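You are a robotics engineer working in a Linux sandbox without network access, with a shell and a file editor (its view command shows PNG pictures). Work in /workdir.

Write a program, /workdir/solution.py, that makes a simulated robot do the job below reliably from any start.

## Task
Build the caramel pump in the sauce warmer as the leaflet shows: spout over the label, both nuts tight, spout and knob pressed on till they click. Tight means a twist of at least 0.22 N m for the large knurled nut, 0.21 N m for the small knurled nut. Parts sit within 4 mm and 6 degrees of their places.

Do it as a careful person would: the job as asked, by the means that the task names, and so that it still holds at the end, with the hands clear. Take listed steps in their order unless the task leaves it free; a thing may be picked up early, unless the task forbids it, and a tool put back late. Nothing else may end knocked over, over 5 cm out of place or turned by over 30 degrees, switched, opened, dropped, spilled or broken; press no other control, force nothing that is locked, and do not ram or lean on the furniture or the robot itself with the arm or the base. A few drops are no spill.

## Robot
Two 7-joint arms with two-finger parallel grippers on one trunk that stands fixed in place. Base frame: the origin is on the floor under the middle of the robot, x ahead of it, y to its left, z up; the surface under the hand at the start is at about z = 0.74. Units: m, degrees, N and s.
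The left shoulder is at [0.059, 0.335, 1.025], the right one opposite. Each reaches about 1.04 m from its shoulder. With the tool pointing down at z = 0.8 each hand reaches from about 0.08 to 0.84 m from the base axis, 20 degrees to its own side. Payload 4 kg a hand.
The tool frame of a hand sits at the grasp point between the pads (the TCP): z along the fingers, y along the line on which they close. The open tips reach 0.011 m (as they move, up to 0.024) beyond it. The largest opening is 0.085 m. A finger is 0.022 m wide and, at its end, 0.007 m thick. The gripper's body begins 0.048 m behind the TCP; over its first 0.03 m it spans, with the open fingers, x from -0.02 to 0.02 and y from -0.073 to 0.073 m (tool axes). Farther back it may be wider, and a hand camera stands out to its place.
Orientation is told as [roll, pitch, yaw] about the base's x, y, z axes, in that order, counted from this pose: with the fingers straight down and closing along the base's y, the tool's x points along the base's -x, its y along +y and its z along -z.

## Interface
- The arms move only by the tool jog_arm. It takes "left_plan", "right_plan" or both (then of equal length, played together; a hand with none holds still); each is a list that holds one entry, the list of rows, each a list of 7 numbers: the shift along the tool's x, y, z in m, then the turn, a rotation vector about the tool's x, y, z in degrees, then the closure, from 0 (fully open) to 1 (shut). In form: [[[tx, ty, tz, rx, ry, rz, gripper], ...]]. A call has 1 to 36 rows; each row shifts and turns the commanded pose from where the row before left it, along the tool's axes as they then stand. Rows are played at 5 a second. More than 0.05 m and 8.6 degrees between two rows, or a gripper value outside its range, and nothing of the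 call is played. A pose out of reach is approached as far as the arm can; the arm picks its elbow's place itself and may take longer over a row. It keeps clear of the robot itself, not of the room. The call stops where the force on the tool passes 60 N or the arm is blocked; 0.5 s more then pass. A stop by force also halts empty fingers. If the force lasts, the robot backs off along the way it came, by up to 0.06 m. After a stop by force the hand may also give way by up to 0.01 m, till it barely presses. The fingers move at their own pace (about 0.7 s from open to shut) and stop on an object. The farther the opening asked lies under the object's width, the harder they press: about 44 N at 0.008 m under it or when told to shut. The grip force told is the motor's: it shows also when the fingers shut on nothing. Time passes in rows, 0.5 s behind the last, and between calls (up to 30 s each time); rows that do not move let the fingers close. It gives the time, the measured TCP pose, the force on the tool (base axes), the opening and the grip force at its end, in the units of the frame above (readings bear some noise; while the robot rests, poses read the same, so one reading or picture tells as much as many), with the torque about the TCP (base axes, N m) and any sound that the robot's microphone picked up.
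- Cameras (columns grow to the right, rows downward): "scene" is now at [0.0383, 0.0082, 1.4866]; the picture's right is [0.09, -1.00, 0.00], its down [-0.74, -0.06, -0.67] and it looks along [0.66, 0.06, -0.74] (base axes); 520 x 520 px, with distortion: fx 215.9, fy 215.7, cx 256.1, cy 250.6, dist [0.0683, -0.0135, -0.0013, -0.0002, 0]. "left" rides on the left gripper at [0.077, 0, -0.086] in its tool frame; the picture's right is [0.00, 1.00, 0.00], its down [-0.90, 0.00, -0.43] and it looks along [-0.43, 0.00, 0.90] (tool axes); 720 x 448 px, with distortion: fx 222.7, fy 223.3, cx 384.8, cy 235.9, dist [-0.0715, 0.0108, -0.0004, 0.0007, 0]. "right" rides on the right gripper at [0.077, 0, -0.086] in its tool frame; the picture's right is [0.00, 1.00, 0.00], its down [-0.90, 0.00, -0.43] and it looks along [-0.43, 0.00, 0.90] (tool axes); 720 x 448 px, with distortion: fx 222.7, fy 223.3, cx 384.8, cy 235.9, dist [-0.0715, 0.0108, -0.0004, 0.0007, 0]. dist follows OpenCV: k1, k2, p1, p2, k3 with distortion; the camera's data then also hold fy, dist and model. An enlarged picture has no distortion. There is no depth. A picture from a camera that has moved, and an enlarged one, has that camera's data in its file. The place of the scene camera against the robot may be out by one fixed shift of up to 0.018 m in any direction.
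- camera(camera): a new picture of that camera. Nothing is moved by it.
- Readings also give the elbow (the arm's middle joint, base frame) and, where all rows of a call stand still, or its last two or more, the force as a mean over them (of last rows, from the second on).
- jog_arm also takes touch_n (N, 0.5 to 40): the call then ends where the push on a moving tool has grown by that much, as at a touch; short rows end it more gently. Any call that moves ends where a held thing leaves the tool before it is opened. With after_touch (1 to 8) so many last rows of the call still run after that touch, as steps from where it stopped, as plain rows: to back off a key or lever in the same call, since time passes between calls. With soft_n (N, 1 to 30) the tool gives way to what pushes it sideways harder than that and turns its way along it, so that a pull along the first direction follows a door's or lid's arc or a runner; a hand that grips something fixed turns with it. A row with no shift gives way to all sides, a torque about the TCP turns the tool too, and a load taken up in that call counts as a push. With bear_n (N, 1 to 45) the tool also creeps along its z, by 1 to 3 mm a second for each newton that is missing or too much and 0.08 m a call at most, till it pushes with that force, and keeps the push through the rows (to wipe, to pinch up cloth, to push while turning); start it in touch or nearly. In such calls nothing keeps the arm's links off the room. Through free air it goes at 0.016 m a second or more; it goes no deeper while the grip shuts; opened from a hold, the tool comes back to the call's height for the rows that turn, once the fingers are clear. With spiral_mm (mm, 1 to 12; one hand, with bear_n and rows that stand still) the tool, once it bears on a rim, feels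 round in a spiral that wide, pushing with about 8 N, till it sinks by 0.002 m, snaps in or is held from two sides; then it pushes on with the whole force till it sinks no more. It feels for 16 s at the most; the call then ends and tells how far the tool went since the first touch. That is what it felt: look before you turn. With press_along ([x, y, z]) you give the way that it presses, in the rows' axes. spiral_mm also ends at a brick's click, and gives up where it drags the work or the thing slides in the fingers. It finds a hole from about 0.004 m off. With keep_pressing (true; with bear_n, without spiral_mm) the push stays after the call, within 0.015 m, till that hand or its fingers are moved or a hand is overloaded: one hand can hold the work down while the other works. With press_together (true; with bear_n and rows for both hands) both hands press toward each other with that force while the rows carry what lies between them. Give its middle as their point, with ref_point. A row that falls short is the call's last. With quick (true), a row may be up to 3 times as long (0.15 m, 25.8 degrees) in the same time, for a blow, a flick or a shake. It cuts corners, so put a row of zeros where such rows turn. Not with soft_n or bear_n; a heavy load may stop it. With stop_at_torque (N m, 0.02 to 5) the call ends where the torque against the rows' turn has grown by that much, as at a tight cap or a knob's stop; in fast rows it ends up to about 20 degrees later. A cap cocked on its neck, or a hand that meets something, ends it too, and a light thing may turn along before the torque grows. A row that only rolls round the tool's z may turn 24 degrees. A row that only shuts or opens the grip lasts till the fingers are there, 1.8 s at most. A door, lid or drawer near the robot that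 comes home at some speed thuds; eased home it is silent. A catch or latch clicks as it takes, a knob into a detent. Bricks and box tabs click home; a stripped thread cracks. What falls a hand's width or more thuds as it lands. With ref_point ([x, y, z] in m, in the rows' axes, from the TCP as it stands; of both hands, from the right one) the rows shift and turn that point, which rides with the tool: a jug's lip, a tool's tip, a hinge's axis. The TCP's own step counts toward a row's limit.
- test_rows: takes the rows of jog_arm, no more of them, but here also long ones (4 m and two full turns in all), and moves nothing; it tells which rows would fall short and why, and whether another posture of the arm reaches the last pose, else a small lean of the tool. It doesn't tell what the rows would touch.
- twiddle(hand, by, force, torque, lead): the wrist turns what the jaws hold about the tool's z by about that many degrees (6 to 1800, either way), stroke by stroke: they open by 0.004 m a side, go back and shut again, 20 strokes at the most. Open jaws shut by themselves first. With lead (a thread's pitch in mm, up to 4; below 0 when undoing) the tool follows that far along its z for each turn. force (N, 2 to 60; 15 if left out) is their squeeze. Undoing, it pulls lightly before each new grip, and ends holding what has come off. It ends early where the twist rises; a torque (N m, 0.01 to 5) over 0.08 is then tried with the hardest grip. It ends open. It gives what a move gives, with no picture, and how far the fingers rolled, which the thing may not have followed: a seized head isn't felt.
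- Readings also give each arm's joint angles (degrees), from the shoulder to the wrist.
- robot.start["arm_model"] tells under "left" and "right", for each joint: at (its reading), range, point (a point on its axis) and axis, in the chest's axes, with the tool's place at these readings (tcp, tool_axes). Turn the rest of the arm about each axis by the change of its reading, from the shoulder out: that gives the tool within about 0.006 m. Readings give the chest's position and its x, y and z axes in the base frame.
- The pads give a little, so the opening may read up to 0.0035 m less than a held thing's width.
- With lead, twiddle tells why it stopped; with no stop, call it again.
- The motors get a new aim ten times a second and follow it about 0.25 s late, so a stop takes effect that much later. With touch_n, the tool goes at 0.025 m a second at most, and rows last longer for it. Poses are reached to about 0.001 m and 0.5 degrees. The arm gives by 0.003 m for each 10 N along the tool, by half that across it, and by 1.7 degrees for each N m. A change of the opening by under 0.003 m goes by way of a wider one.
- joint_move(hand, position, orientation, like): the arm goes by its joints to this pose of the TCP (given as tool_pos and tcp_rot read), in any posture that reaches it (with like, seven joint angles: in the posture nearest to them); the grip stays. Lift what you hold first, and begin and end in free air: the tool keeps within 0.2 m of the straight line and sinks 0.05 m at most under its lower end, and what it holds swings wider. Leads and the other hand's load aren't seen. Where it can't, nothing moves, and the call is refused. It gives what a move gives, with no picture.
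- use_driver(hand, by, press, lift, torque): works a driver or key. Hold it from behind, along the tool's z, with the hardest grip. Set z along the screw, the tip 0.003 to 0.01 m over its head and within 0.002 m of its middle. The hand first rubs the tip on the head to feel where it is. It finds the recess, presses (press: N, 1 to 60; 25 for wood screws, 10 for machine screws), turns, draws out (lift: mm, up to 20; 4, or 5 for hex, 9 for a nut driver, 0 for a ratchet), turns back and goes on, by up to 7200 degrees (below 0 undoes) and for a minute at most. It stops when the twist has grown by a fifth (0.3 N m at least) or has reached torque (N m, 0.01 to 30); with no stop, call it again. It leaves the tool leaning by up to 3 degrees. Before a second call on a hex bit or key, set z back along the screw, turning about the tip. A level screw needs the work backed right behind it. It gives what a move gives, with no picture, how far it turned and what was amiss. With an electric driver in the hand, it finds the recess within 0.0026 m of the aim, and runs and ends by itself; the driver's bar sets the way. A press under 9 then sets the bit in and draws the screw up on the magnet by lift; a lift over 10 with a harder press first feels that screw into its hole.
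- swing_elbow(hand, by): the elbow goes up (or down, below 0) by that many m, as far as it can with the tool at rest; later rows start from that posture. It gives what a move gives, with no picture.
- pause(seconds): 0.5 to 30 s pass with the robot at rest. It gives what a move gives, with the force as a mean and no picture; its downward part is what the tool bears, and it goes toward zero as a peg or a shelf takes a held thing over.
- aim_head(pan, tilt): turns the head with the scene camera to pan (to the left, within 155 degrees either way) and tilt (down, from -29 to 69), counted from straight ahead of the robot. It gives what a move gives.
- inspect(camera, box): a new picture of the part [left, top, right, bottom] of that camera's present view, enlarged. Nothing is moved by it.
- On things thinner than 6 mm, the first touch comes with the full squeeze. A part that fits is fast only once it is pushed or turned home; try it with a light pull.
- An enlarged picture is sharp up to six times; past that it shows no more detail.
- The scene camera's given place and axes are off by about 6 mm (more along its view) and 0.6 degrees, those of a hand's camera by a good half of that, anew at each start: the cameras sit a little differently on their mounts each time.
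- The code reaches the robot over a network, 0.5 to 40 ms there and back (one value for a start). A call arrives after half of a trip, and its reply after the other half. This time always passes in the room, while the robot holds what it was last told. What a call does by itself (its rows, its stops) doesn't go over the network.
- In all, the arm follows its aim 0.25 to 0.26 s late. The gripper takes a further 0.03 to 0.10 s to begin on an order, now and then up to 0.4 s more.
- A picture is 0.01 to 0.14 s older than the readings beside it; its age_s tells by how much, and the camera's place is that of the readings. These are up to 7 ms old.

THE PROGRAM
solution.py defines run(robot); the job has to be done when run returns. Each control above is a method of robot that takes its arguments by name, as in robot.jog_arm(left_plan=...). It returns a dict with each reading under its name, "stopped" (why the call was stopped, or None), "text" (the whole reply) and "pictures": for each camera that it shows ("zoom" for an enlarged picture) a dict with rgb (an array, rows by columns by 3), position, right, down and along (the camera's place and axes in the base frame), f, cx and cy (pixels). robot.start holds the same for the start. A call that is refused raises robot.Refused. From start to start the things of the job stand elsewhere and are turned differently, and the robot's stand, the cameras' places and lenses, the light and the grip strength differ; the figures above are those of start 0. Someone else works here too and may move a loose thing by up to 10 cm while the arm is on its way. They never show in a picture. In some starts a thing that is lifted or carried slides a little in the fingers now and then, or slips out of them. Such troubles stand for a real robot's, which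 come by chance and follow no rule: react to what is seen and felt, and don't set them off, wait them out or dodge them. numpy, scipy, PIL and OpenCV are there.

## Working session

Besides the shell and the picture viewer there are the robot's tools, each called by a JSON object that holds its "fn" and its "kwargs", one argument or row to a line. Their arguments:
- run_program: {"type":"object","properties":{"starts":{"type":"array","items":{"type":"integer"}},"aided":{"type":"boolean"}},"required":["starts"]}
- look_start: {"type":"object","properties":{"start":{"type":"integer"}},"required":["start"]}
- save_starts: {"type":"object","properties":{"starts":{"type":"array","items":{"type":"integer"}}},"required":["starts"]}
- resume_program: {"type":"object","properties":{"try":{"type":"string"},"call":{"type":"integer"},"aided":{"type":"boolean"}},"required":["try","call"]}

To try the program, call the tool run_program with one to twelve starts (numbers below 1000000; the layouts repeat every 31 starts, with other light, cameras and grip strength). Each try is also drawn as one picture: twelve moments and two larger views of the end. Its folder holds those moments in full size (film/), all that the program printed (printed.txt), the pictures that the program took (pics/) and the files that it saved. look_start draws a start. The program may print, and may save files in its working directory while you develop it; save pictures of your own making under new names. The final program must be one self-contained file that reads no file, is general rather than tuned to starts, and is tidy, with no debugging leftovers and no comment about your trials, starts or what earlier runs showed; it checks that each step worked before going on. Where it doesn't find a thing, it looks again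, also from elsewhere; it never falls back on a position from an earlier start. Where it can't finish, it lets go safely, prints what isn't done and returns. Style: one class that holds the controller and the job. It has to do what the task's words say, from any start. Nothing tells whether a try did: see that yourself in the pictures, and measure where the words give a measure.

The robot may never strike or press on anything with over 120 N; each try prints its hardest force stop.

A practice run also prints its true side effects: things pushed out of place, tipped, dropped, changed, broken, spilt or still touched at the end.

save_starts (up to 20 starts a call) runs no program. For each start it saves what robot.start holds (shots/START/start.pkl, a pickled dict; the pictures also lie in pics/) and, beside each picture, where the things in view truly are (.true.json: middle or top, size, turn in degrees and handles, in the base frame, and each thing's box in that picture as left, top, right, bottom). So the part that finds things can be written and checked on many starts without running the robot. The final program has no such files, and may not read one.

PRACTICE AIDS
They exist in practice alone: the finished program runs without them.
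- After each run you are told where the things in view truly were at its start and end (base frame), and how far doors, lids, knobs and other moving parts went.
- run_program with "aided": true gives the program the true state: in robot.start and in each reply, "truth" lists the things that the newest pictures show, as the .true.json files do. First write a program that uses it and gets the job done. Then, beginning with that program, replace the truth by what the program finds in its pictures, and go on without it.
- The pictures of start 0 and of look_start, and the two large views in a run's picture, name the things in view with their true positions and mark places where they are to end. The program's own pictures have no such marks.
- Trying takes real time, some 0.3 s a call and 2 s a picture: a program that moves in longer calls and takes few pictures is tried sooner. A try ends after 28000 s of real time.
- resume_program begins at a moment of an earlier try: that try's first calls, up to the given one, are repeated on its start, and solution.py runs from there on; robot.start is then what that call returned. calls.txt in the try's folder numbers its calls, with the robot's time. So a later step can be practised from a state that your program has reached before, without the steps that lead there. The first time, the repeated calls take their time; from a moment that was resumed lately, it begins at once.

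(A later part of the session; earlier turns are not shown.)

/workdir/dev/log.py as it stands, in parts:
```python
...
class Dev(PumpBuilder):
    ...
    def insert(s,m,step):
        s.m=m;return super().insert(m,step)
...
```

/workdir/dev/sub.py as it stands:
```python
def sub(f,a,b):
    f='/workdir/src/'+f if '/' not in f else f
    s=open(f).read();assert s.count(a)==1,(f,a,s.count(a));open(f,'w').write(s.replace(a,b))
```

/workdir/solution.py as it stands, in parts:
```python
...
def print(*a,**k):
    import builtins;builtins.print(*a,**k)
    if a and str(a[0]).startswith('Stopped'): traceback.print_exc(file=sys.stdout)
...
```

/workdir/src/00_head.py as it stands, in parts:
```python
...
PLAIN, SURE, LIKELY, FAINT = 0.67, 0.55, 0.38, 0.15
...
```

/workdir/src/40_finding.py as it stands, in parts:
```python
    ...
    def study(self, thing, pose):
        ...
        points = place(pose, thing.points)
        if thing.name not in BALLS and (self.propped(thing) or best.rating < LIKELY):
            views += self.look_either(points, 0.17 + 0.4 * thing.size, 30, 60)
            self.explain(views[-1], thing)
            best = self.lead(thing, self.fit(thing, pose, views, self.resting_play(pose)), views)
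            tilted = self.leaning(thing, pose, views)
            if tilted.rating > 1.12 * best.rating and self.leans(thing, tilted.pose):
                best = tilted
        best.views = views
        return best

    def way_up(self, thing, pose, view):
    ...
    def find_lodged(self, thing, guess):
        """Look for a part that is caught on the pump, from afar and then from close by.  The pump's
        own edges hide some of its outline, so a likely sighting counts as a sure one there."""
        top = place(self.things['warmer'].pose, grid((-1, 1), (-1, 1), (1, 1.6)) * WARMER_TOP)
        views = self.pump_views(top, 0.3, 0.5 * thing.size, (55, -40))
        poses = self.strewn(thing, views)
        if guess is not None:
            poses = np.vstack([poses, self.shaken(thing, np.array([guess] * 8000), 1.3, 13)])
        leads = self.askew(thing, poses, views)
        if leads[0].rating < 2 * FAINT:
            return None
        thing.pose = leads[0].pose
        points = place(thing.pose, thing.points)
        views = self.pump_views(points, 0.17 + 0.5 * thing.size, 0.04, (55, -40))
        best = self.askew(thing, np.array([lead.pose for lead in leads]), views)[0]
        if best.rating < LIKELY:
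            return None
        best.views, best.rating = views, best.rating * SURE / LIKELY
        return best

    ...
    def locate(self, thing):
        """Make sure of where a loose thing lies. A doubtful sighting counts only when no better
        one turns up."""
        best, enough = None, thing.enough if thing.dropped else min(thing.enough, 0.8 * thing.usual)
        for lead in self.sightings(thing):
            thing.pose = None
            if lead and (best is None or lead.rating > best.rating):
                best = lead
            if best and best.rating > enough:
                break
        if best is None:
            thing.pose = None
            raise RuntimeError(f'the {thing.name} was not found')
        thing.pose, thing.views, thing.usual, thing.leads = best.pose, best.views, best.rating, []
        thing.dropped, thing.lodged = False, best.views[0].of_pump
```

```bash
cd /workdir; cp -r src dev/src_before_doubt; grep -n "enough" src/*.py; python - <<'E'
import sys; sys.path.insert(0,'dev')
from sub import sub
sub('40_finding.py','''        own edges hide some of its outline, so a likely sighting counts as a sure one there."""''','''        own edges hide some of its outline, so a likely sighting counts as a sure one there, but
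        only until the fingers have missed it."""''')
sub('40_finding.py','''        best.views, best.rating = views, best.rating * SURE / LIKELY
''','''        best.views = views
        best.rating = min(best.rating * SURE / LIKELY, SURE if thing.misses else 1)
''')
sub('40_finding.py','''        best, enough = None, thing.enough if thing.dropped else min(thing.enough, 0.8 * thing.usual)
''','''        at_rest = not (thing.dropped or thing.lodged)
        best, enough = None, min(thing.enough, 0.8 * thing.usual) if at_rest else thing.enough
''')
E
cat src/20_motion.py; cat dev/mk.sh; cat dev/log.py
```

```text
src/10_models.py:75:        enough=LIKELY if name in ('spout', 'spring', *BALLS) else SURE, usual=1)
src/40_finding.py:26:        """The same with the hand in use if the points are near enough, else with the nearer."""
src/40_finding.py:261:        best, enough = None, thing.enough if thing.dropped else min(thing.enough, 0.8 * thing.usual)
src/40_finding.py:266:            if best and best.rating > enough:
src/50_planning.py:39:        """Whether a thing can be taken so that it is known well enough how it sits in the hand."""


class PumpBuilder:
    """The controller of the two arms and the job that they do."""

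    def __init__(self, robot):
        self.robot = robot
        self.readings = robot.start
        self.aim = {hand: self.pose(hand) for hand in HANDS}
        self.opening = dict.fromkeys(HANDS, FULL_OPENING)
        self.lens = {hand: robot.start['pictures'][hand] for hand in HANDS}
        self.mount_error = {hand: np.eye(4) for hand in HANDS}
        self.hand_points = np.vstack([surface(solid, 0.016) for solid in HAND_SOLIDS])
        self.cast = {}
        self.table_sides = None
        self.things = {thing.name: thing for thing in catalogue()}
        self.built = []
        self.failed_grasps = []
        self.held = None
        self.active = None
        self.snapped = False
        self.chance = np.random.default_rng(0)

    # ------------------------------------------------------------------------------ moving

    def call(self, control, **arguments):
        """Work one of the robot's controls; keep its readings, and note if a part clicks home."""
        reply = getattr(self.robot, control)(**arguments)
        if 'left_tool_pos' in reply:
            self.readings = reply
        self.snapped |= any(sound in str(reply.get('heard')) for sound in ('snap', 'click'))
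        return reply

    def pose(self, hand):
        rotation = Rotation.from_euler('xyz', self.readings[f'{hand}_tcp_rot'], degrees=True)
        return frame(self.readings[f'{hand}_tool_pos'], rotation.as_matrix() @ FINGERS_DOWN)

    def gap(self, hand):
        return self.readings[f'{hand}_opening']

    def arm(self, hand):
        return self.readings[f'{hand}_joint angles']

    def follow(self, hand, poses, step=0.04, still=0, **options):
        """Move straight from pose to pose; True if the hand got to the last one."""
        closure = float(np.clip(1 - self.opening[hand] / FULL_OPENING, 0, 1))
        rows, last = [], self.aim[hand]
        for pose in poses:
            shift, spin = pose[:3, 3] - last[:3, 3], angles(last[:3, :3].T @ pose[:3, :3])
            count = max(1, int(np.ceil(max(norm(shift) / step, norm(spin) / 8) - 1e-6)))
            for i in range(count):
                axes = last[:3, :3] @ turn(spin * i / count)
                rows.append([*(shift @ axes / count).tolist(), *(spin / count).tolist(), closure])
            last = pose
        rows += [[0.0] * 6 + [closure]] * still
        for first in range(0, len(rows), 36):
            reply = self.call('jog_arm', **{f'{hand}_plan': [rows[first:first + 36]]}, **options)
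            self.check_hold(hand)
            upset = reply['stopped'] or any('out of reach' in key for key in reply)
            if upset:
                break
        now = self.pose(hand)
        arrived = (not upset and norm(now[:3, 3] - last[:3, 3]) < 0.009
                   and norm(angles(now[:3, :3].T @ last[:3, :3])) < 2.5)
        self.aim[hand] = last if arrived and 'bear_n' not in options else now
        return arrived

    def check_hold(self, hand):
        """Break off if the held thing has just left the fingers; its place is then unknown."""
        thing, lost = self.held, 'left the tool' in str(self.readings['stopped'])
        if thing and (lost or self.gap(hand) < thing.least_gap):
            thing.last_seen = centre_of(thing, self.pose(hand) @ thing.grip)
            thing.pose, thing.dropped, thing.may_lie = None, True, True
            self.held, self.aim[hand] = None, self.pose(hand)
            self.set_fingers(hand, thing.grip_opening)
            raise InterruptedError(f'The {thing.name} slipped out of the fingers.')

    def settle(self, hand, goal, tolerance=0.0006):
        """Go slowly to a near pose, and correct until the hand is that close across z."""
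        for _ in range(7):
            if not self.follow(hand, [goal], step=0.008, still=1):
                return False
            now = self.pose(hand)
            error, spin = now[:3, 3] - goal[:3, 3], angles(now[:3, :3] @ goal[:3, :3].T)
            if norm(error[:2]) < tolerance and abs(error[2]) < 0.0012 and norm(spin) < 0.5:
                break
            self.aim[hand] = frame(goal[:3, 3] + 0.4 * error, turn(0.7 * spin) @ goal[:3, :3])
        return True

    def set_fingers(self, hand, opening):
        self.opening[hand] = opening
        self.follow(hand, [self.aim[hand]])

    def joints(self, hand, poses):
        """Joint angles that reach these poses with the elbow up, and whether the arm can."""
        mirror = np.array([1, SIDE[hand], 1])
        along, across = poses[..., :3, 2] * mirror, poses[..., :3, 1] * mirror * SIDE[hand]
        reach = poses[..., :3, 3] * mirror - WRIST_TO_TCP * along - SHOULDER
        azimuth = np.arctan2(reach[..., 1], reach[..., 0])
        cosine = (dot(reach, reach) - UPPER_ARM ** 2 - FOREARM ** 2) / (2 * UPPER_ARM * FOREARM)
        elbow = np.arccos(np.clip(cosine, -1, 1))
        shoulder = (np.arctan2(norm(reach[..., :2]), reach[..., 2])
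                    - np.arctan2(FOREARM * np.sin(elbow), UPPER_ARM + FOREARM * np.cos(elbow)))
        out = np.stack([np.cos(azimuth), np.sin(azimuth), 0 * azimuth], -1)
        slope = (shoulder + elbow)[..., None]
        forearm = np.sin(slope) * out + np.cos(slope) * Z
        hinge, bend = np.cross(Z, out), unit(np.cross(forearm, along))
        twist = np.arctan2(dot(np.cross(hinge, bend), forearm), dot(hinge, bend))
        roll = np.arctan2(dot(np.cross(bend, -across), along), dot(bend, -across))
        joints = np.degrees(np.stack([-azimuth, shoulder, 0 * elbow, elbow, twist,
                                      np.radians(between(forearm, along)), roll], -1))
        within = ((joints > JOINT_LIMITS[0]) & (joints < JOINT_LIMITS[1])).all(-1)
        return joints, within & (norm(poses[..., :2, 3]) > 0.28)

    @staticmethod
    def least_bend(joints):
        """The bend left in the wrist should the elbow swing round; at zero the wrist flips over."""
        elbow, twist, bend = np.radians(np.moveaxis(joints[..., 3:6], -1, 0))
        cone = np.arctan2(UPPER_ARM * np.sin(elbow), FOREARM + UPPER_ARM * np.cos(elbow))
        cosine = np.cos(cone) * np.cos(bend) - np.sin(cone) * np.sin(bend) * np.cos(twist)
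        return np.degrees(np.arccos(cosine) - cone)

    def height_map(self, margin, without=()):
        """The top of whatever stands within the margin of each millimetre of the table."""
        tops = []
        for thing in self.things.values():
            if thing.pose is not None and thing is not self.held and thing.name not in without:
                for points in thing.hulls:
                    points = place(thing.pose, points)
                    tops.append((points[:, 2].max(), (points[:, 1::-1] - MAP_CORNER[::-1]) / MM))
        heights = np.full(MAP_CELLS, TABLE, np.float32)
        for top, outline in sorted(tops, key=lambda item: item[0]):
            outline = cv2.convexHull(np.round(outline).astype(np.int32))
            cv2.fillConvexPoly(heights, outline, float(top))
            cv2.polylines(heights, [outline], True, float(top), 2 * round(margin / MM) + 1)
        return heights

    @staticmethod
    def clearance(heights, points):
        """How far each set of points stays above a height map, or above each of several."""
        cells = np.rint((points[..., :2] - MAP_CORNER) / MM).astype(int)
        cells = np.clip(cells, 0, np.array(MAP_CELLS) - 1)
        return (points[..., 2] - heights[..., cells[..., 0], cells[..., 1]]).min(-1)

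    @staticmethod
    def finger_points(opening):
        return np.vstack([surface(solid, 0.008) for solid in finger_solids(opening)])

    def route(self, hand, goal, margin):
        """Poses from the hand's aim to the goal that pass over or by everything, or None."""
        start = self.aim[hand]
        points = [self.hand_points, self.finger_points(self.gap(hand))]
        if self.held:
            points.append(place(self.held.grip, self.held.points))
        points, heights = np.vstack(points), self.height_map(margin)
        a, b = start[:3, 3], goal[:3, 3]
        lean = swing(start[:3, 2], goal[:3, 2])
        twist = angles((turn(lean) @ start[:3, :3]).T @ goal[:3, :3])[2]
        roll = self.joints(hand, start)[0][6]
        roll += 360 * round((self.arm(hand)[6] - roll) / 360)
        rolled = self.joints(hand, goal)[0][6] - roll
        twist += 360 * round((SIDE[hand] * rolled - twist) / 360)
        inward = unit((SHOULDER * [1, SIDE[hand], 1] - (a + b) / 2) * [1, 1, 0])
        aside = unit(np.cross(Z, b - a))
        floor = min(a[2], b[2]) if self.held else max(min(a[2], b[2]), TABLE + 0.15)
        best = None
        detours = 0 * Z, 0.08 * inward, -0.1 * inward, 0.2 * inward, 0.12 * aside, -0.12 * aside
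        for detour, pace in product(detours, (0, 0.9, -0.9)):
            length = norm((b - a)[:2]) + 1.5 * norm(detour)
            count = int(max(length / 0.03, (abs(twist) + norm(lean)) / 7.5)) + 1
            share = np.linspace(0, 1, 3 * count + 1)[:, None]
            leaned = share + pace * share * (1 - share)
            poses = frame(a + share * (b - a) + np.sin(np.pi * share) * detour,
                          turn(leaned * lean) @ start[:3, :3] @ turn(share * twist * Z))
            needed = poses[:, 2, 3] + 0.015 - self.clearance(heights, place(poses, points))
            needed = np.array([needed[max(0, 3 * i - 2):3 * i + 3].max() for i in range(count + 1)])
            needed[[0, -1]] = np.maximum(needed[[0, -1]], [a[2], b[2]])
            poses = poses[::3]
            apart = norm(poses[:, None, :2, 3] - poses[None, :, :2, 3])
            needed = (needed - 1.2 * apart).max(1)
            for rank, lowest in enumerate((floor, max(a[2], b[2]), min(floor, TABLE + 0.1), TABLE)):
                poses[:, 2, 3] = np.maximum(needed, lowest)
                joints = self.joints(hand, poses)[0]
                if joints[:, 3].min() > 5 and joints[:, 5].max() < 116:
                    beyond = np.maximum(JOINT_LIMITS[0] - joints, joints - JOINT_LIMITS[1])
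                    awkward = max(0, beyond.max(), 10 - self.least_bend(joints).min(),
                                  min(8, *joints[[0, -1], 1]) - joints[:, 1].min())
                    climb = max(0, needed.max() - max(a[2], b[2], floor))
                    cost = (1.5 * norm(detour) + 0.01 * abs(pace) + 0.02 * (rank + awkward)
                            + 2 * climb)
                    if best is None or cost < best[0]:
                        best = cost, [*poses.copy(), goal]
            if best and best[0] < 0.05 + 1.5 * norm(detour):
                break

    def needs_reset(self, hand):
        """Whether an idle arm has flipped over in its shoulder or its wrist, or is about to."""
        swivel, shoulder, twist, _, _, wrist, _ = self.arm(hand)
        flipped = abs(swivel) > 125 or wrist < -5 or (shoulder < 10 and abs(twist) > 60)
        return flipped and not self.held

    def travel(self, hand, goal):
        """Take a hand to a pose in free air, with the other arm out of the way."""
        if self.active not in (None, hand):
            self.park(self.active)
        for _ in range(2):
            if self.needs_reset(hand):
                self.park(hand, afresh=True)
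            self.active = hand
            path = self.route(hand, goal, 0.012) or self.route(hand, goal, 0.004)
            if path is None:
                return False
            arrived = self.follow(hand, path, step=0.03 if self.held else 0.045, still=1)
            if self.readings['stopped'] or arrived and not self.needs_reset(hand):
                break
        return arrived

    def park(self, hand, afresh=False):
        """Draw an arm back to its own side, and give it its usual posture again."""
        rest = frame((0.42, 0.58 * SIDE[hand], 1.08), turn(180 * Z) @ FINGERS_DOWN)
        self.active = None
        if afresh or not self.travel(hand, rest) or abs(self.arm(hand)[2]) > 35:
            self.follow(hand, [shifted(self.aim[hand], max(0, 1.08 - self.aim[hand][2, 3]) * Z)])
            with suppress(self.robot.Refused):
                self.call('joint_move', hand=hand, position=rest[:3, 3].tolist(),
                          orientation=[0, 0, 180], like=self.joints(hand, rest)[0].tolist())
            self.aim[hand] = self.pose(hand)
        self.active = None
#!/bin/bash
# usage: mk.sh "CFG=dict(...)" [extra.py]
cd /workdir; cat src/*.py dev/log.py $2 > solution.py; echo "$1" >> solution.py; python3 -c "import ast;ast.parse(open('solution.py').read())"


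# ======================================================================= development wrapper
import sys,pickle,time,traceback,os
np.set_printoptions(suppress=True,precision=1,linewidth=200)
TN={'well':'sauce well','body':'pump body','large ball':'large valve ball','small ball':'small valve ball','spring':'pump spring','plunger':'pump plunger','cover':'pump cover','first collar':'portion collar','second collar':'portion collar','large nut':'large knurled nut','small nut':'small knurled nut','spout':'pump spout','knob':'brown pump knob','drying board':'drying board','leaflet':'leaflet'}
CFG={}
class Done(BaseException): pass
class Dev(PumpBuilder):
    peeked=None;n=0;truth=();nv=0;depth=0
    def say(s,*a): print(f'{s.n} {s.readings["time_s"]:.0f}s',*a)
    def call(s,control,**k):
        s.n+=1
        if s.readings['time_s']>CFG.get('limit',1400): raise Done
        r=super().call(control,**k)
        if r.get('truth'): s.truth=r['truth']
        if control!='inspect' and (r.get('stopped') or r.get('heard') or any('reach' in x for x in r)):
            s.say('  !',control,{a:b for a,b in k.items() if 'plan' not in a and a!='press_along'},str(r.get('stopped'))[:90],r.get('heard') or '',[x for x in r if 'reach' in x] or '',sys._getframe(2).f_code.co_name)
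        s.trace.write(repr((s.n,control,sys._getframe(2).f_code.co_name,{a:b for a,b in k.items() if 'plan' not in a},{a:b for a,b in r.items() if a in('time_s','stopped','heard') or s.active and a.startswith(s.active)}))+'\n')
        return r
    def err(s,t,pose=None):
        pose=t.pose if pose is None else pose
        l=[x for x in s.truth if x['name']==TN.get(t.name)]
        if pose is None or not l: return '-'
        c=place(pose,t.centre[None])[0];x=min(l,key=lambda x:norm(c-x['centre']))
        o=f"err{(c-x['centre'])*1e3} tilt {between(pose[:3,2],Z):.1f}/{x['tilt']}"
        if t.name in('well','body','cover'): o+=f" yaw{(np.degrees(np.arctan2(pose[1,0],pose[0,0]))-x['yaw'])%180-90:.1f}"
        return o
    def snap(s,hand,points,margin=0.03):
        v=super().snap(hand,points,margin);s.nv+=1
        tag=[];f=sys._getframe(1)
        while f and len(tag)<5: tag.append(f.f_code.co_name);f=f.f_back
        d={k:x for k,x in vars(v).items() if k not in('rgb','maps','sharp')}
        pickle.dump(dict(n=s.n,tag=tag,view=d,png=cv2.imencode('.png',v.sharp)[1],poses={n:t.pose for n,t in s.things.items()},held=s.held and s.held.name,grip=s.held and s.held.grip,
            tool=s.pose(hand),mount_error=dict(s.mount_error),cast=dict(s.cast),truth=s.truth,built=list(s.built),points=points.mean(0),sides=s.table_sides),s.dump);s.dump.flush()
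        return v
    def take_stock(s,names,views):
        ok=super().take_stock(names,views)
        if len(names)>2 or not ok: s.say('stock',' '.join(f"{n[0]+n[-3:]}:{100*s.things[n].rating:.0f}" for n in names))
        return ok
    def calibrate(s,views):
        out=super().calibrate(views);w=s.things['warmer'].pose
        s.say('calib',w[:3,3]*1e3,angles(w[:3,:3]),*[f"{e[:3,3]*1e3}{angles(e[:3,:3])*10}" for e in s.mount_error.values()]);return out
    def study(s,t,pose):
        ok=super().study(t,pose)
        s.say('study',t.name,bool(ok),*((f'{ok.rating:.2f} v{len(ok.views)} moved {norm(place(ok.pose-pose,t.centre[None])[0])*1e3:.0f}',s.err(t,ok.pose)) if ok else (pose[:3,3]*1e3,s.err(t,pose))));return ok
    def plan(s,t,goal=None,rise=0.):
        t0=time.process_time();m=super().plan(t,goal,rise)
        if m is None: s.say('plan',t.name,None);return None
        a,b=t.pose@m.take,m.end@m.leave
        s.say('plan',t.name,m.hand,'final' if m.final else 'relay',m.end[:3,3]*1e3,f'tilt {between(a[:3,2],-Z):.0f}>{between(b[:3,2],-Z):.0f} pad',m.grasp.site.centre*1e3,f'{time.process_time()-t0:.0f}s');return m
    def plan_drag(s,t):
        h,o,p=super().plan_drag(t);tool=p[0];way=(p[-1]-p[0])[:3,3];s.say('drag',t.name,h,tool[:3,3]*1e3,f'tilt {between(tool[:3,2],-Z):.0f}',way*1e3);return h,o,p
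    def compare_balls(s):
        a=s.things['large ball'].pose;super().compare_balls();s.say('balls swapped',norm((a-s.things['large ball'].pose)[:3,3])>.01,*[s.err(s.things[b]) for b in BALLS])
    def pick(s,t,m):
        ok=super().pick(t,m);s.say('pick',t.name,ok,f'gap {s.gap(m.hand)*1e3:.1f}','');return ok
    def insert(s,m,step):
        s.m=m;return super().insert(m,step)
    def lower(s,hand,step,pose):
        if CFG.get('peek',1) and s.peeked is not s.held.grip:
            t=s.held;s.peeked=t.grip;s.snap(hand,place(s.pose(hand)@t.grip,t.points));s.say('inhand',s.err(t,s.pose(hand)@t.grip))
        ok=super().lower(hand,step,pose);s.say('lower',step.part,ok,f'h-seat {(s.held_height(hand)-step.seat)*1e3:.1f}' if s.held else 'lost',s.readings[hand+'_wrist_force']);return ok
    def rate(s,*a):
        s.last_ratings=super().rate(*a);return s.last_ratings
    def askew(s,t,*a):
        L=super().askew(t,*a);s.say('askew',t.name,f'{L[0].rating:.2f}',s.err(t,L[0].pose));return L
    def set_down(s,m,pose):
        ok=super().set_down(m,pose);s.say('set_down',ok);return ok
    def review(s,step,h,put=True):
        s.last_ratings=0*Z;s.four=None;ok=super().review(step,h,put);t=s.things[step.part]
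        if s.four is not None: s.last_ratings=np.r_[s.four,s.last_ratings]
        s.say('review' if put else 'REVIEW-FELL',t.name,ok,'LODGED' if t.lodged else '',(s.last_ratings[:6]*100).round(),s.err(t),*[f'|{n} {s.err(s.things[n])}' for n in('body','plunger') if n in s.built]);return ok
    def travel(s,hand,goal):
        ok=super().travel(hand,goal)
        if not ok: s.say('  travel failed',sys._getframe(1).f_code.co_name,hand,goal[:3,3]*1e3,s.joints(hand,goal)[0].round(),s.readings[hand+'_joint angles'])
        return ok
    def survey(s):
        if 'resume' not in CFG: return super().survey()
        d=pickle.load(open(CFG['resume'],'rb'))
        for n,x in d.pop('things').items(): vars(s.things[n]).update(x)
        vars(s).update(d);s.skip=list(s.built)
    skip=()
    def install(s,step):
        if step.part in s.skip: return
        d={k:v for k,v in vars(s).items() if k in('aim','opening','lens','mount_error','cast','table_sides','built','active','n')}
        d['things']={n:{k:getattr(t,k) for k in('pose','last_seen','leads','usual','may_lie')} for n,t in s.things.items()}
        pickle.dump(d,open(f'state_{s.n}.pkl','wb'));s.say('=====',step.part,f'cpu {time.process_time()-s.t0:.0f}')
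        if step.part==CFG.get('until'): raise Done
        if step.part=='small ball' and CFG.get('peek',1):
            for st in STEPS[2:4]:
                p=place(s.seat(st),s.things[st.part].points);p[:,2]=TABLE+.08;s.look_either(p,.175,margin=.06)
        super().install(step)
    def tighten(s,step):
        if step.part in s.skip: return True
        ok=super().tighten(step);s.say('tighten',ok);return ok
def print(*a,**k):
    import builtins;builtins.print(*a,**k)
    if a and str(a[0]).startswith('Stopped'): traceback.print_exc(file=sys.stdout)
def run(robot):
    out=sys.stdout;sys.stdout=open('log.txt','w',buffering=1)
    c=globals()["Dev"](robot);c.dump=open('views.pk','wb');c.trace=open('trace.txt','w',buffering=1);c.t0=time.process_time()
    try: c.build()
    except Done: pass
    except Exception: traceback.print_exc(file=sys.stdout)
    import resource;c.say('end',f'cpu {time.process_time()-c.t0:.0f}',c.nv,'pics',resource.getrusage(0).ru_maxrss//1024,'MB');sys.stdout=out
    print(open('log.txt').read()[-200:])
```

```bash
cd /workdir; cat src/10_models.py
```

```text
# ------------------------------------------------------------------------------------- models
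# An edge is a row of points, each with its direction and, for the flank of a round thing, the
# radius by which the outline stands off.

def line(start, end, radius=0):
    start, end = np.array(start, float), np.array(end, float)
    count = int(np.clip(norm(end - start) / 2.5, 2, 20))
    points = start + (np.arange(count)[:, None] + 0.5) / count * (end - start)
    return np.c_[points * MM, np.tile([*unit(end - start), radius * MM], (count, 1))]


def flanks(start, end, radius):
    return np.vstack([line(start, end, radius), line(end, start, radius)])


def ring(radius, z, x=0, y=0):
    around = spread(0, 2 * np.pi, max(0.16, 2 / radius))[1:]
    out = np.c_[np.cos(around), np.sin(around), 0 * around]
    return np.c_[(radius * out + [x, y, z]) * MM, np.cross(Z, out), 0 * around]


def drum(radius, low, high, x=0):
    return np.vstack([ring(radius, low, x), ring(radius, high, x),
                      flanks((x, 0, low), (x, 0, high), radius)])


def border(a, b, z, corner=2):
    """The four sides of a level rectangle, without its corners."""
    short, long = b - corner, a - corner
    return np.vstack([line((s * a, -s * short, z), (s * a, s * short, z)) for s in (1, -1)]
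                     + [line((s * long, s * b, z), (-s * long, s * b, z)) for s in (1, -1)])


def globe(radius, z):
    edge = ring(radius, z)
    edge[:, :2], edge[:, 6] = 0, radius * MM
    return edge


def site(centre, width, depths, closing=Y, offsets=(0,), cost=0, hold='firm'):
    """A place for the pads, in mm: how far the fingertips may pass it (best first), the line
    along which they close, and how far off their middle it may lie.  Only a firm hold puts a part
    in; a makeshift one, or a light pinch with the very tips, serves to get it out of a corner."""
    return SimpleNamespace(centre=np.array(centre) * MM, width=width * MM, depths=depths,
                           closing=closing, offsets=offsets, cost=cost, hold=hold,
                           opening=(width + (4 if hold == 'pinch' else 8)) * MM)


def model(name, solids, edges, anchor, rests=((0, 0, 0),), symmetry=1, two_ended=False, sites=(),
          mouth=()):
    """A thing: its solids and edges, a point with a telling colour (and another when it lies), the
    turns in which it can rest, how many turns about z leave it the same, where to take it, and
    lines on the rim and in the opening of its hollow end."""
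    points = np.vstack([surface(solid, max(0.005, solid.half.max() / 10)) for solid in solids])
    size, centre = np.ptp(points, axis=0).max(), (points.min(0) + points.max(0)) / 2
    chance = np.random.default_rng(0)
    inner = [place(solid.pose, solid.half * chance.uniform(-0.55, 0.55, (90 // len(solids), 3)))
             for solid in solids]
    outer = points[chance.integers(len(points), size=120)]
    outer = outer + unit(chance.normal(size=outer.shape)) * (0.004 + size / 25)
    rests = [frame([*-(rotation @ anchor[0])[:2] * MM, -(points @ rotation[2]).min()], rotation)
             for rotation in turn(rests)]
    turns = frame(rotation=turn(np.arange(symmetry)[:, None] * 360 / symmetry * Z))
    if two_ended:
        turns = np.vstack([turns, turns @ frame(2 * centre, turn(180 * Y))])
    return SimpleNamespace(
        name=name, solids=solids, edges=np.vstack(edges), points=points, size=size, centre=centre,
        hulls=[surface(solid, 1) for solid in solids], probes=np.vstack([*inner, outer]),
        anchor=np.array(anchor[0]) * MM, anchor_colours=anchor[1:], rests=rests, symmetry=symmetry,
        turns=turns, sites=sites, mouth=[edge[None, :, :3] for edge in mouth],
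        sketches=None, choices=None, pose=None, last_seen=None, leads=[], missed_at=np.zeros(3),
        misses=0, tries=0, dropped=False, laid=False, lodged=False, may_lie=name in SLENDER,
        enough=LIKELY if name in ('spout', 'spring', *BALLS) else SURE, usual=1)


def centre_of(thing, pose):
    """Where a thing's centre is in this pose (or in these)."""
    return place(pose, thing.centre[None])[..., 0, :]


ROUND = 24
WARMER_TOP = np.array([100, 65, 80]) * MM
LARGE_TUBE, SMALL_TUBE = 28, -36
ANY_WAY_UP = ((0, 0, 0), (0, 90, 0), (0, 180, 0))
ASIDE = (0, -5, 5)


def endwise(height):
    """A makeshift site for taking a short round part by its two ends."""
    return site((0, 0, height / 2), height, (3,), Z, cost=4, hold='makeshift')


def nut(name, radius, bore, thread):
    return model(name, [post(radius, 0, 18, 'steel'), post(bore, 17, 18.1), post(thread, -0.1, 1)],
                 [ring(radius - 1, 18), ring(bore, 18), ring(radius - 1, 0), ring(thread, 0),
                  flanks((0, 0, 1), (0, 0, 17), radius)],
                 ((0, 0, 9), 'steel'), ANY_WAY_UP, ROUND,
                 sites=[site((0, 0, 9), 2 * radius - 1, (7, 5, 3, 1), offsets=ASIDE), endwise(18)],
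                 mouth=(ring(radius - 2.2, 0), ring(thread - 1.1, 0)))


def ball(name, radius):
    return model(name, [sphere(radius, 'shiny')], [globe(0.95 * radius, radius)],
                 ((0, 0, radius), 'shiny'), symmetry=ROUND,
                 sites=[site((0, 0, radius), 2 * radius, (radius - 2, 3.5, 2.5), offsets=ASIDE)]
                 + [site((0, 0, radius), 2 * radius, depths, turn(slope * X) @ Y, ASIDE, 3, 'pinch')
                    for slope, depths in ((0, (2.5,)), (10, (2.5,)), (19, (1.5,)))])


def collar(name):
    return model(name, [post(12, 0, 12, 'yellow'), post(6.75, -0.1, 12.1)],
                 [drum(12, 0, 12), ring(6.75, 0), ring(6.75, 12)],
                 ((0, 0, 6), 'yellow'), ANY_WAY_UP[:2], ROUND, True,
                 [site((0, 0, 6), 24, (4, 2.5, 1), offsets=ASIDE), endwise(12)])


def leaflet():
    lean = frame((-0.0955, 0, 0), turn(28 * Y))
    sheet = [box((0, 3), (-210, 210), (z, z + 30), 'other') for z in range(0, 300, 30)]
    rim = np.vstack([line((0, -210, z), (0, 210, z)) for z in (0, 300)]
                    + [line((0, y, 0), (0, y, 300)) for y in (-210, 210)])
    return model('leaflet', moved(sheet, lean)
                 + [box((-96, 96), (-210, 210), (0, 3), 'other'),
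                    box((40, 80), (-150, 150), (3, 230))],
                 [np.c_[place(lean, rim[:, :3]), rim[:, 3:6] @ lean[:3, :3].T, rim[:, 6]],
                  border(96, 210, 2.4)], ((0, 0, 0), 'other'))


def catalogue():
    """All things on the table, the ones that are easiest to tell first."""
    cups = ((-110, 7.5, 4.9, 22), (-60, 6, 3.3, 22), (-5, 8, 8, 26), (50, 16.5, 13, 19),
            (110, 10, 6.9, 26))
    bends = ((0, 0, 23), (0, 0, 56.2), (-73.4, 0, 56.2), (-84.4, 0, 37.7))
    return [
        leaflet(),
        model('warmer',
              tub((100, 65), (66.5, 29.5), 12, 80, 'steel')
              + [box((-11, 11), (s * 65, s * 87), (0, 8), 'steel') for s in (-1, 1)]
              + [rod((0, y, 8), (0, y, 10.5), 4.5) for y in (-77, 77)],
              [border(99.4, 62.9, 80, 12), border(68, 31, 80, 6),
               *(ring(4.3, 10.5, 0, y) for y in (-77, 77))],
              ((83, 0, 80), 'steel')),
        model('drying board',
              [box((-135, 135), (-35, 35), (0, 8), 'white')]
              + [post(radius, 8, top, x=x) for x, radius, _, top in cups],
              [border(135.5, 35.5, 6.5)]
              + [ring(r, top, x) for x, *radii, top in cups for r in set(radii)],
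              ((-32, 0, 8), 'white')),
        model('well', tub((65, 28), (62.8, 25.8), 4, 94, 'cream'),
              [border(65, 28, 94, 6), border(62.8, 25.8, 94, 6), border(65, 28, 0, 6)]
              + [line((x, y, 4), (x, y, 90)) for x in (-64, 64) for y in (-27, 27)],
              ((0, 0, 47), 'cream'), ((0, 0, 0), (90, 0, 0), (0, 90, 0), (180, 0, 0)), 2,
              sites=[site((0, 0, 84), 56, (12, 8, 3)), site((0, 0, 12), 56, (8,), cost=1),
                     *(site((45, 0, z), 56, (10,), cost=3) for z in (15, 47, 80)),
                     site((63.9, 0, 86), 2.2, (10, 5), X, cost=6)],
              mouth=(border(63.9, 26.9, 94, 8), border(45, 12, 94))),
        model('cover',
              [box((-65, 65), (-28, 28), (0, 10), 'black'), post(17.4, -0.1, 10.1, x=28),
               post(11.5, -0.1, 10.1, x=-36)],
              [border(65, 28, 10), border(65, 28, 0), ring(17.4, 10, 28), ring(11.5, 10, -36)],
              ((-7, 0, 5), 'black'),
              sites=[site((x, 0, 5), 56, (3.5, 2, 0), cost=cost)
                     for x, cost in ((-8, 0), (-14, 1), (4, 1))]),
        model('body',
              [box((-61, 61), (-24, 24), (0, 10), 'steel'),
               post(15.5, 10, 113, 'mirror', 28), post(20, 87, 91, x=28), post(17, 91, 110, x=28),
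               post(9.7, 10, 113, 'mirror', -36), post(14.5, 87, 91, x=-36),
               post(11, 91, 110, x=-36)],
              [border(61, 24, 10, 7), border(61, 24, 0, 7),
               ring(15.5, 113, 28), ring(13.7, 113, 28), ring(9.7, 113, -36), ring(8.3, 113, -36),
               flanks((28, 0, 12), (28, 0, 86), 15.5), flanks((-36, 0, 12), (-36, 0, 86), 9.7)],
              ((-6, 0, 5), 'steel'), ((0, 0, 0), (93, 0, 0), (-93, 0, 0)),
              sites=[site((28, 0, 104), 33.5, (8, 5, 2), X),
                     site((28, 0, 55), 31, (10, 5), X, cost=2)]),
        model('knob', [post(19, 2, 19.5, 'brown'), post(16.8, 0, 24, 'brown'), post(5, -0.1, 1)],
              [ring(17.3, 22), ring(19, 2), ring(17, 0), ring(5, 0),
               flanks((0, 0, 2), (0, 0, 19), 19)],
              ((0, 0, 12), 'brown'), ANY_WAY_UP, ROUND,
              sites=[site((0, 0, 12), 37.5, (9, 6, 3), offsets=ASIDE), endwise(24)],
              mouth=(ring(9, 0), ring(2.5, 0))),
        collar('first collar'),
        collar('second collar'),
        model('spout',
              [post(7, 0, 20, 'steel'), post(7.3, 4.5, 7.5, 'red'), post(10.5, 20, 23)]
              + [rod(a, b, 6.4, 'steel') for a, b in zip(bends, bends[1:])],
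              [ring(7.6, 4), ring(7.6, 7.3), ring(10.8, 19.8), ring(10.8, 23.2), ring(4.5, 0),
               flanks((0, 0, 8), (0, 0, 19), 7.5), flanks((0, 0, 25), (0, 0, 46), 6.4),
               flanks((-11, 0, 56.2), (-66, 0, 56.2), 6.4), flanks((-77, 0, 50.1), bends[3], 6.4)],
              ((0, 0, 6), 'red'), ((97, 0, 0), (-97, 0, 0)),
              sites=[site((x, 0, 56.2), 12.8, (5, 4, 3), turn(slope * X) @ Z, ASIDE, cost)
                     for x, cost in ((-26, 0), (-38, 2), (-52, 5)) for slope in (-7, 0, 7)]
              + [site(centre, width, (4, 2), turn(slant * Y) @ turn(slope * Z) @ X, ASIDE, 5,
                      'makeshift')
                 for centre, width, slant in (((0, 0, 7), 14.6, 0), ((-82, 0, 41.7), 12.8, 30.7))
                 for slope in (-10, 0, 10)]),
        model('plunger',
              [post(12.5, 0, 12, 'white'), post(12.7, 4, 8, 'red'), post(5, 12, 76, 'mirror'),
               post(3.8, 76, 88, 'mirror')],
              [drum(12.5, 0, 12), ring(12.6, 4), ring(12.6, 8), ring(3.8, 88),
               flanks((0, 0, 14), (0, 0, 75), 5), flanks((0, 0, 77), (0, 0, 87), 3.8)],
              ((0, 0, 6), 'steel', 'red'), ((0, 0, 0), (0, 96.5, 0)), ROUND,
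              sites=[site((0, 0, 66), 10, (12, 6, 3.5, 2), offsets=ASIDE),
                     site((0, 0, 46), 10, (6, 4, 2), offsets=ASIDE, cost=1),
                     site((0, 0, 6), 25, (4, 1), offsets=ASIDE, cost=2),
                     site((9, 0, 6), 12, (1.5,), Z, ASIDE, 4, 'makeshift')]),
        nut('large nut', 22, 6.25, 17),
        nut('small nut', 15.5, 8.15, 11),
        model('spring', [post(12, 0, 55, 'shiny'), post(8, -0.1, 55.1)],
              [drum(11.7, 0.5, 54.5), ring(9.7, 0.5), ring(9.7, 54.5)],
              ((0, 0, 27.5), 'shiny'), ANY_WAY_UP[:2], ROUND, True,
              [site((0, 0, 44), 24, (9, 5, 2), offsets=ASIDE),
               site((0, 0, 27.5), 55, (8, 4), Z, cost=4)]),
        ball('large ball', 9),
        ball('small ball', 6.5),
    ]


# --------------------------------------------------------------------------- steps and grasps

def fitting(part, base, offset, entry, release, seat, pressed=False):
    return SimpleNamespace(part=part, base=base, offset=offset * MM, entry=TABLE + entry * MM,
                           release=TABLE + release * MM, seat=TABLE + seat * MM, pressed=pressed)


# The leaflet: each part, what it goes on and how far along that, and the heights of its foot
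# over the table where it enters, where it is let go and where it ends.
STEPS = [fitting('well', 'warmer', 0, 80, 12, 12),
         fitting('body', 'well', 0, 106, 16, 16),
         fitting('small ball', 'body', SMALL_TUBE, 129, 129, 25),
         fitting('large ball', 'body', LARGE_TUBE, 129, 129, 26),
         fitting('spring', 'body', LARGE_TUBE, 129, 101, 46),
         fitting('plunger', 'body', LARGE_TUBE, 129, 101, 101),
         fitting('cover', 'body', 0, 129, 120, 107),
         fitting('small nut', 'body', SMALL_TUBE, 129, 124, 124),
         fitting('large nut', 'body', LARGE_TUBE, 129, 124, 124),
         fitting('spout', 'small nut', 0, 135, 115, 115, pressed=True),
         fitting('first collar', 'plunger', 0, 189, 172, 135),
         fitting('second collar', 'plunger', 0, 189, 172, 147),
         fitting('knob', 'plunger', 0, 189, 178, 178, pressed=True)]
NUDGES = 1.1 * MM * np.array([(0, 0, 0), (1, 1, 0), (-1, -1, 0), (1, -1, 0), (-1, 1, 0)])
OVER_THE_ROD = ('cover', 'large nut')
# Parts that end deep in a tube: how far from the axis they glint, the tube's bore, and the least
# brightness of the glint against the tube's wall.
GLINTS = {'small ball': (1.5, 8.3, 0.35), 'large ball': (1.5, 13.7, 0.45),
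          'spring': (10.6, 13.7, 1.15)}
# A nut's height once it is down, the twist asked for (N m, well over the least) and its pitch (mm).
NUT_TIGHT, NUT_TORQUE, NUT_PITCH = TABLE + 117 * MM, 0.3, 2.4
TILTS = np.r_[-165:-60:15, -60:60:10, 60:181:15]


def grasps(thing):
    """All tool poses in a thing's frame that take it by a site without touching it elsewhere,
    with the site, the cost and the length of the straight approach of each."""
    found = []
    for spot in thing.sites:
        ahead = unit(np.cross(spot.closing, X if abs(spot.closing[0]) < 0.5 else Y))
        sides = (1,) if thing.symmetry == ROUND else (1, -1)
        side, tilt, rank, offset = grid(sides, TILTS, range(len(spot.depths)), spot.offsets).T
        closing = side[:, None] * spot.closing
        along = turn(tilt[:, None] * spot.closing) @ ahead
        axes = np.stack([np.cross(closing, along), closing, along], -1)
        short = fingertip(spot.width) - np.array(spot.depths)[rank] * MM
        aside = axes[..., 0] * offset[:, None] * MM
        poses = frame(spot.centre - along * short[:, None] + aside, axes)
        points = place(np.linalg.inv(poses), thing.points)
        hand = finger_solids(spot.opening) + HAND_SOLIDS
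        clear = distance_to(hand, points).min(1) > 0.3 * (spot.opening - spot.width)
        clear &= distance_to(finger_solids(spot.width + 2 * MM), points).min(1) > 0
        nearest = np.where(norm(points[..., :2]) < 0.035, points[..., 2], 1).min(1)
        approach = np.clip(fingertip(spot.width) - nearest + 0.012, 0.03, 0.07)
        cost = spot.cost + 0.5 * rank + 0.1 * np.abs(offset)
        found += [SimpleNamespace(pose=poses[i], site=spot, cost=cost[i], approach=approach[i])
                  for i in np.flatnonzero(clear)]
    return found


# -------------------------------------------------------------------------------------- looks

# Colours as logarithms of red over green, blue over green and brightness, once the table is
# brought to its usual blue: the middle and the spread of each, and the same in a glare.
COLOURS = {'table': ((-0.26, 0.28, 0), (0.19, 0.19, 9)),
           'steel': ((0, 0, 0), (0.17, 0.17, 9)),
           'white': ((0, 0, 0.7), (0.14, 0.14, 0.55)),
           'black': ((0, 0, -0.7), (0.18, 0.18, 0.7)),
           'cream': ((0.08, -0.22, 0), (0.12, 0.15, 9)),
           'yellow': ((0.15, -1.0, 0), (0.25, 0.6, 9)),
           'brown': ((0.43, -0.3, 0), (0.25, 0.33, 9)),
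           'red': ((0.8, -0.35, 0), (0.5, 0.5, 9)),
           'mirror': ((-0.08, 0.08, 0), (0.25, 0.25, 9))}
BLEACHED = {'yellow': ((0.03, -0.42, 0.5), (0.17, 0.32, 0.35)),
            'cream': ((0, -0.05, 0.6), (0.12, 0.15, 0.35))}
CHANNELS = [*COLOURS, 'other', 'shiny']
EDGE, DIRECTIONS = len(CHANNELS), 8
SIGHT_LINES = unit(np.array([p for p in grid(*[range(-3, 4)] * 3) if np.abs(p).max() == 3], float))


def likeness(shades, middle, width):
    """How well these shades fit a colour, from 0 to 1."""
    return 1 / (1 + norm((shades - np.float32(middle)) / np.float32(width)) ** 6)


def outline(thing, eyes):
    """A thing's edge points as seen from each eye in its own frame, and which of them show."""
    centres, tangents, radii = np.split(thing.edges, [3, 6], axis=1)
    points = centres + radii * unit(np.cross(tangents, eyes[:, None] - centres))
    return points, first_hit(thing.solids, eyes[:, None], points, 0.7 * MM)[1] > 1


def templates(thing, eyes):
    """What each eye in a thing's frame should see: points, the direction of the edge at each
    (if it is one), and the channel that should answer there, with the hidden ones (-1) last."""
    points, shown = outline(thing, eyes)
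    tangents = np.broadcast_to(thing.edges[:, 3:6], points.shape)
    shown &= norm(np.cross(tangents, unit(points - eyes[:, None]))) > 0.25
    probes = np.broadcast_to(thing.probes, (len(eyes), *thing.probes.shape))
    colours = np.array([CHANNELS.index(s.colour) if s.colour else -1 for s in thing.solids] + [0])
    met = colours[first_hit(thing.solids, eyes[:, None], probes)[0]]
    met[(first_hit(thing.solids, eyes[:, None], probes, -2 * MM)[0] >= 0) & (met == 0)] = -1
    channels = np.hstack([np.where(shown, EDGE, -1), met])
    order = np.argsort((channels < 0) + np.arange(channels.shape[1]) * 0.618 % 1)
    rows = np.arange(len(eyes))[:, None]
    return (np.float32(np.hstack([points, probes]))[rows, order],
            np.float32(np.hstack([tangents, 0 * probes]))[rows, order], channels[rows, order])
```

```bash
cd /workdir; cat src/*.py > solution.py; awk 'length>100' solution.py; python -c "import solution; print('ok')"; python -m pyflakes solution.py 2>/dev/null; cp solution.py dev/final_036.py; df -h . | tail -1
```

```text
ok
/dev/vda        252G  7.2G   74G   9% /
```

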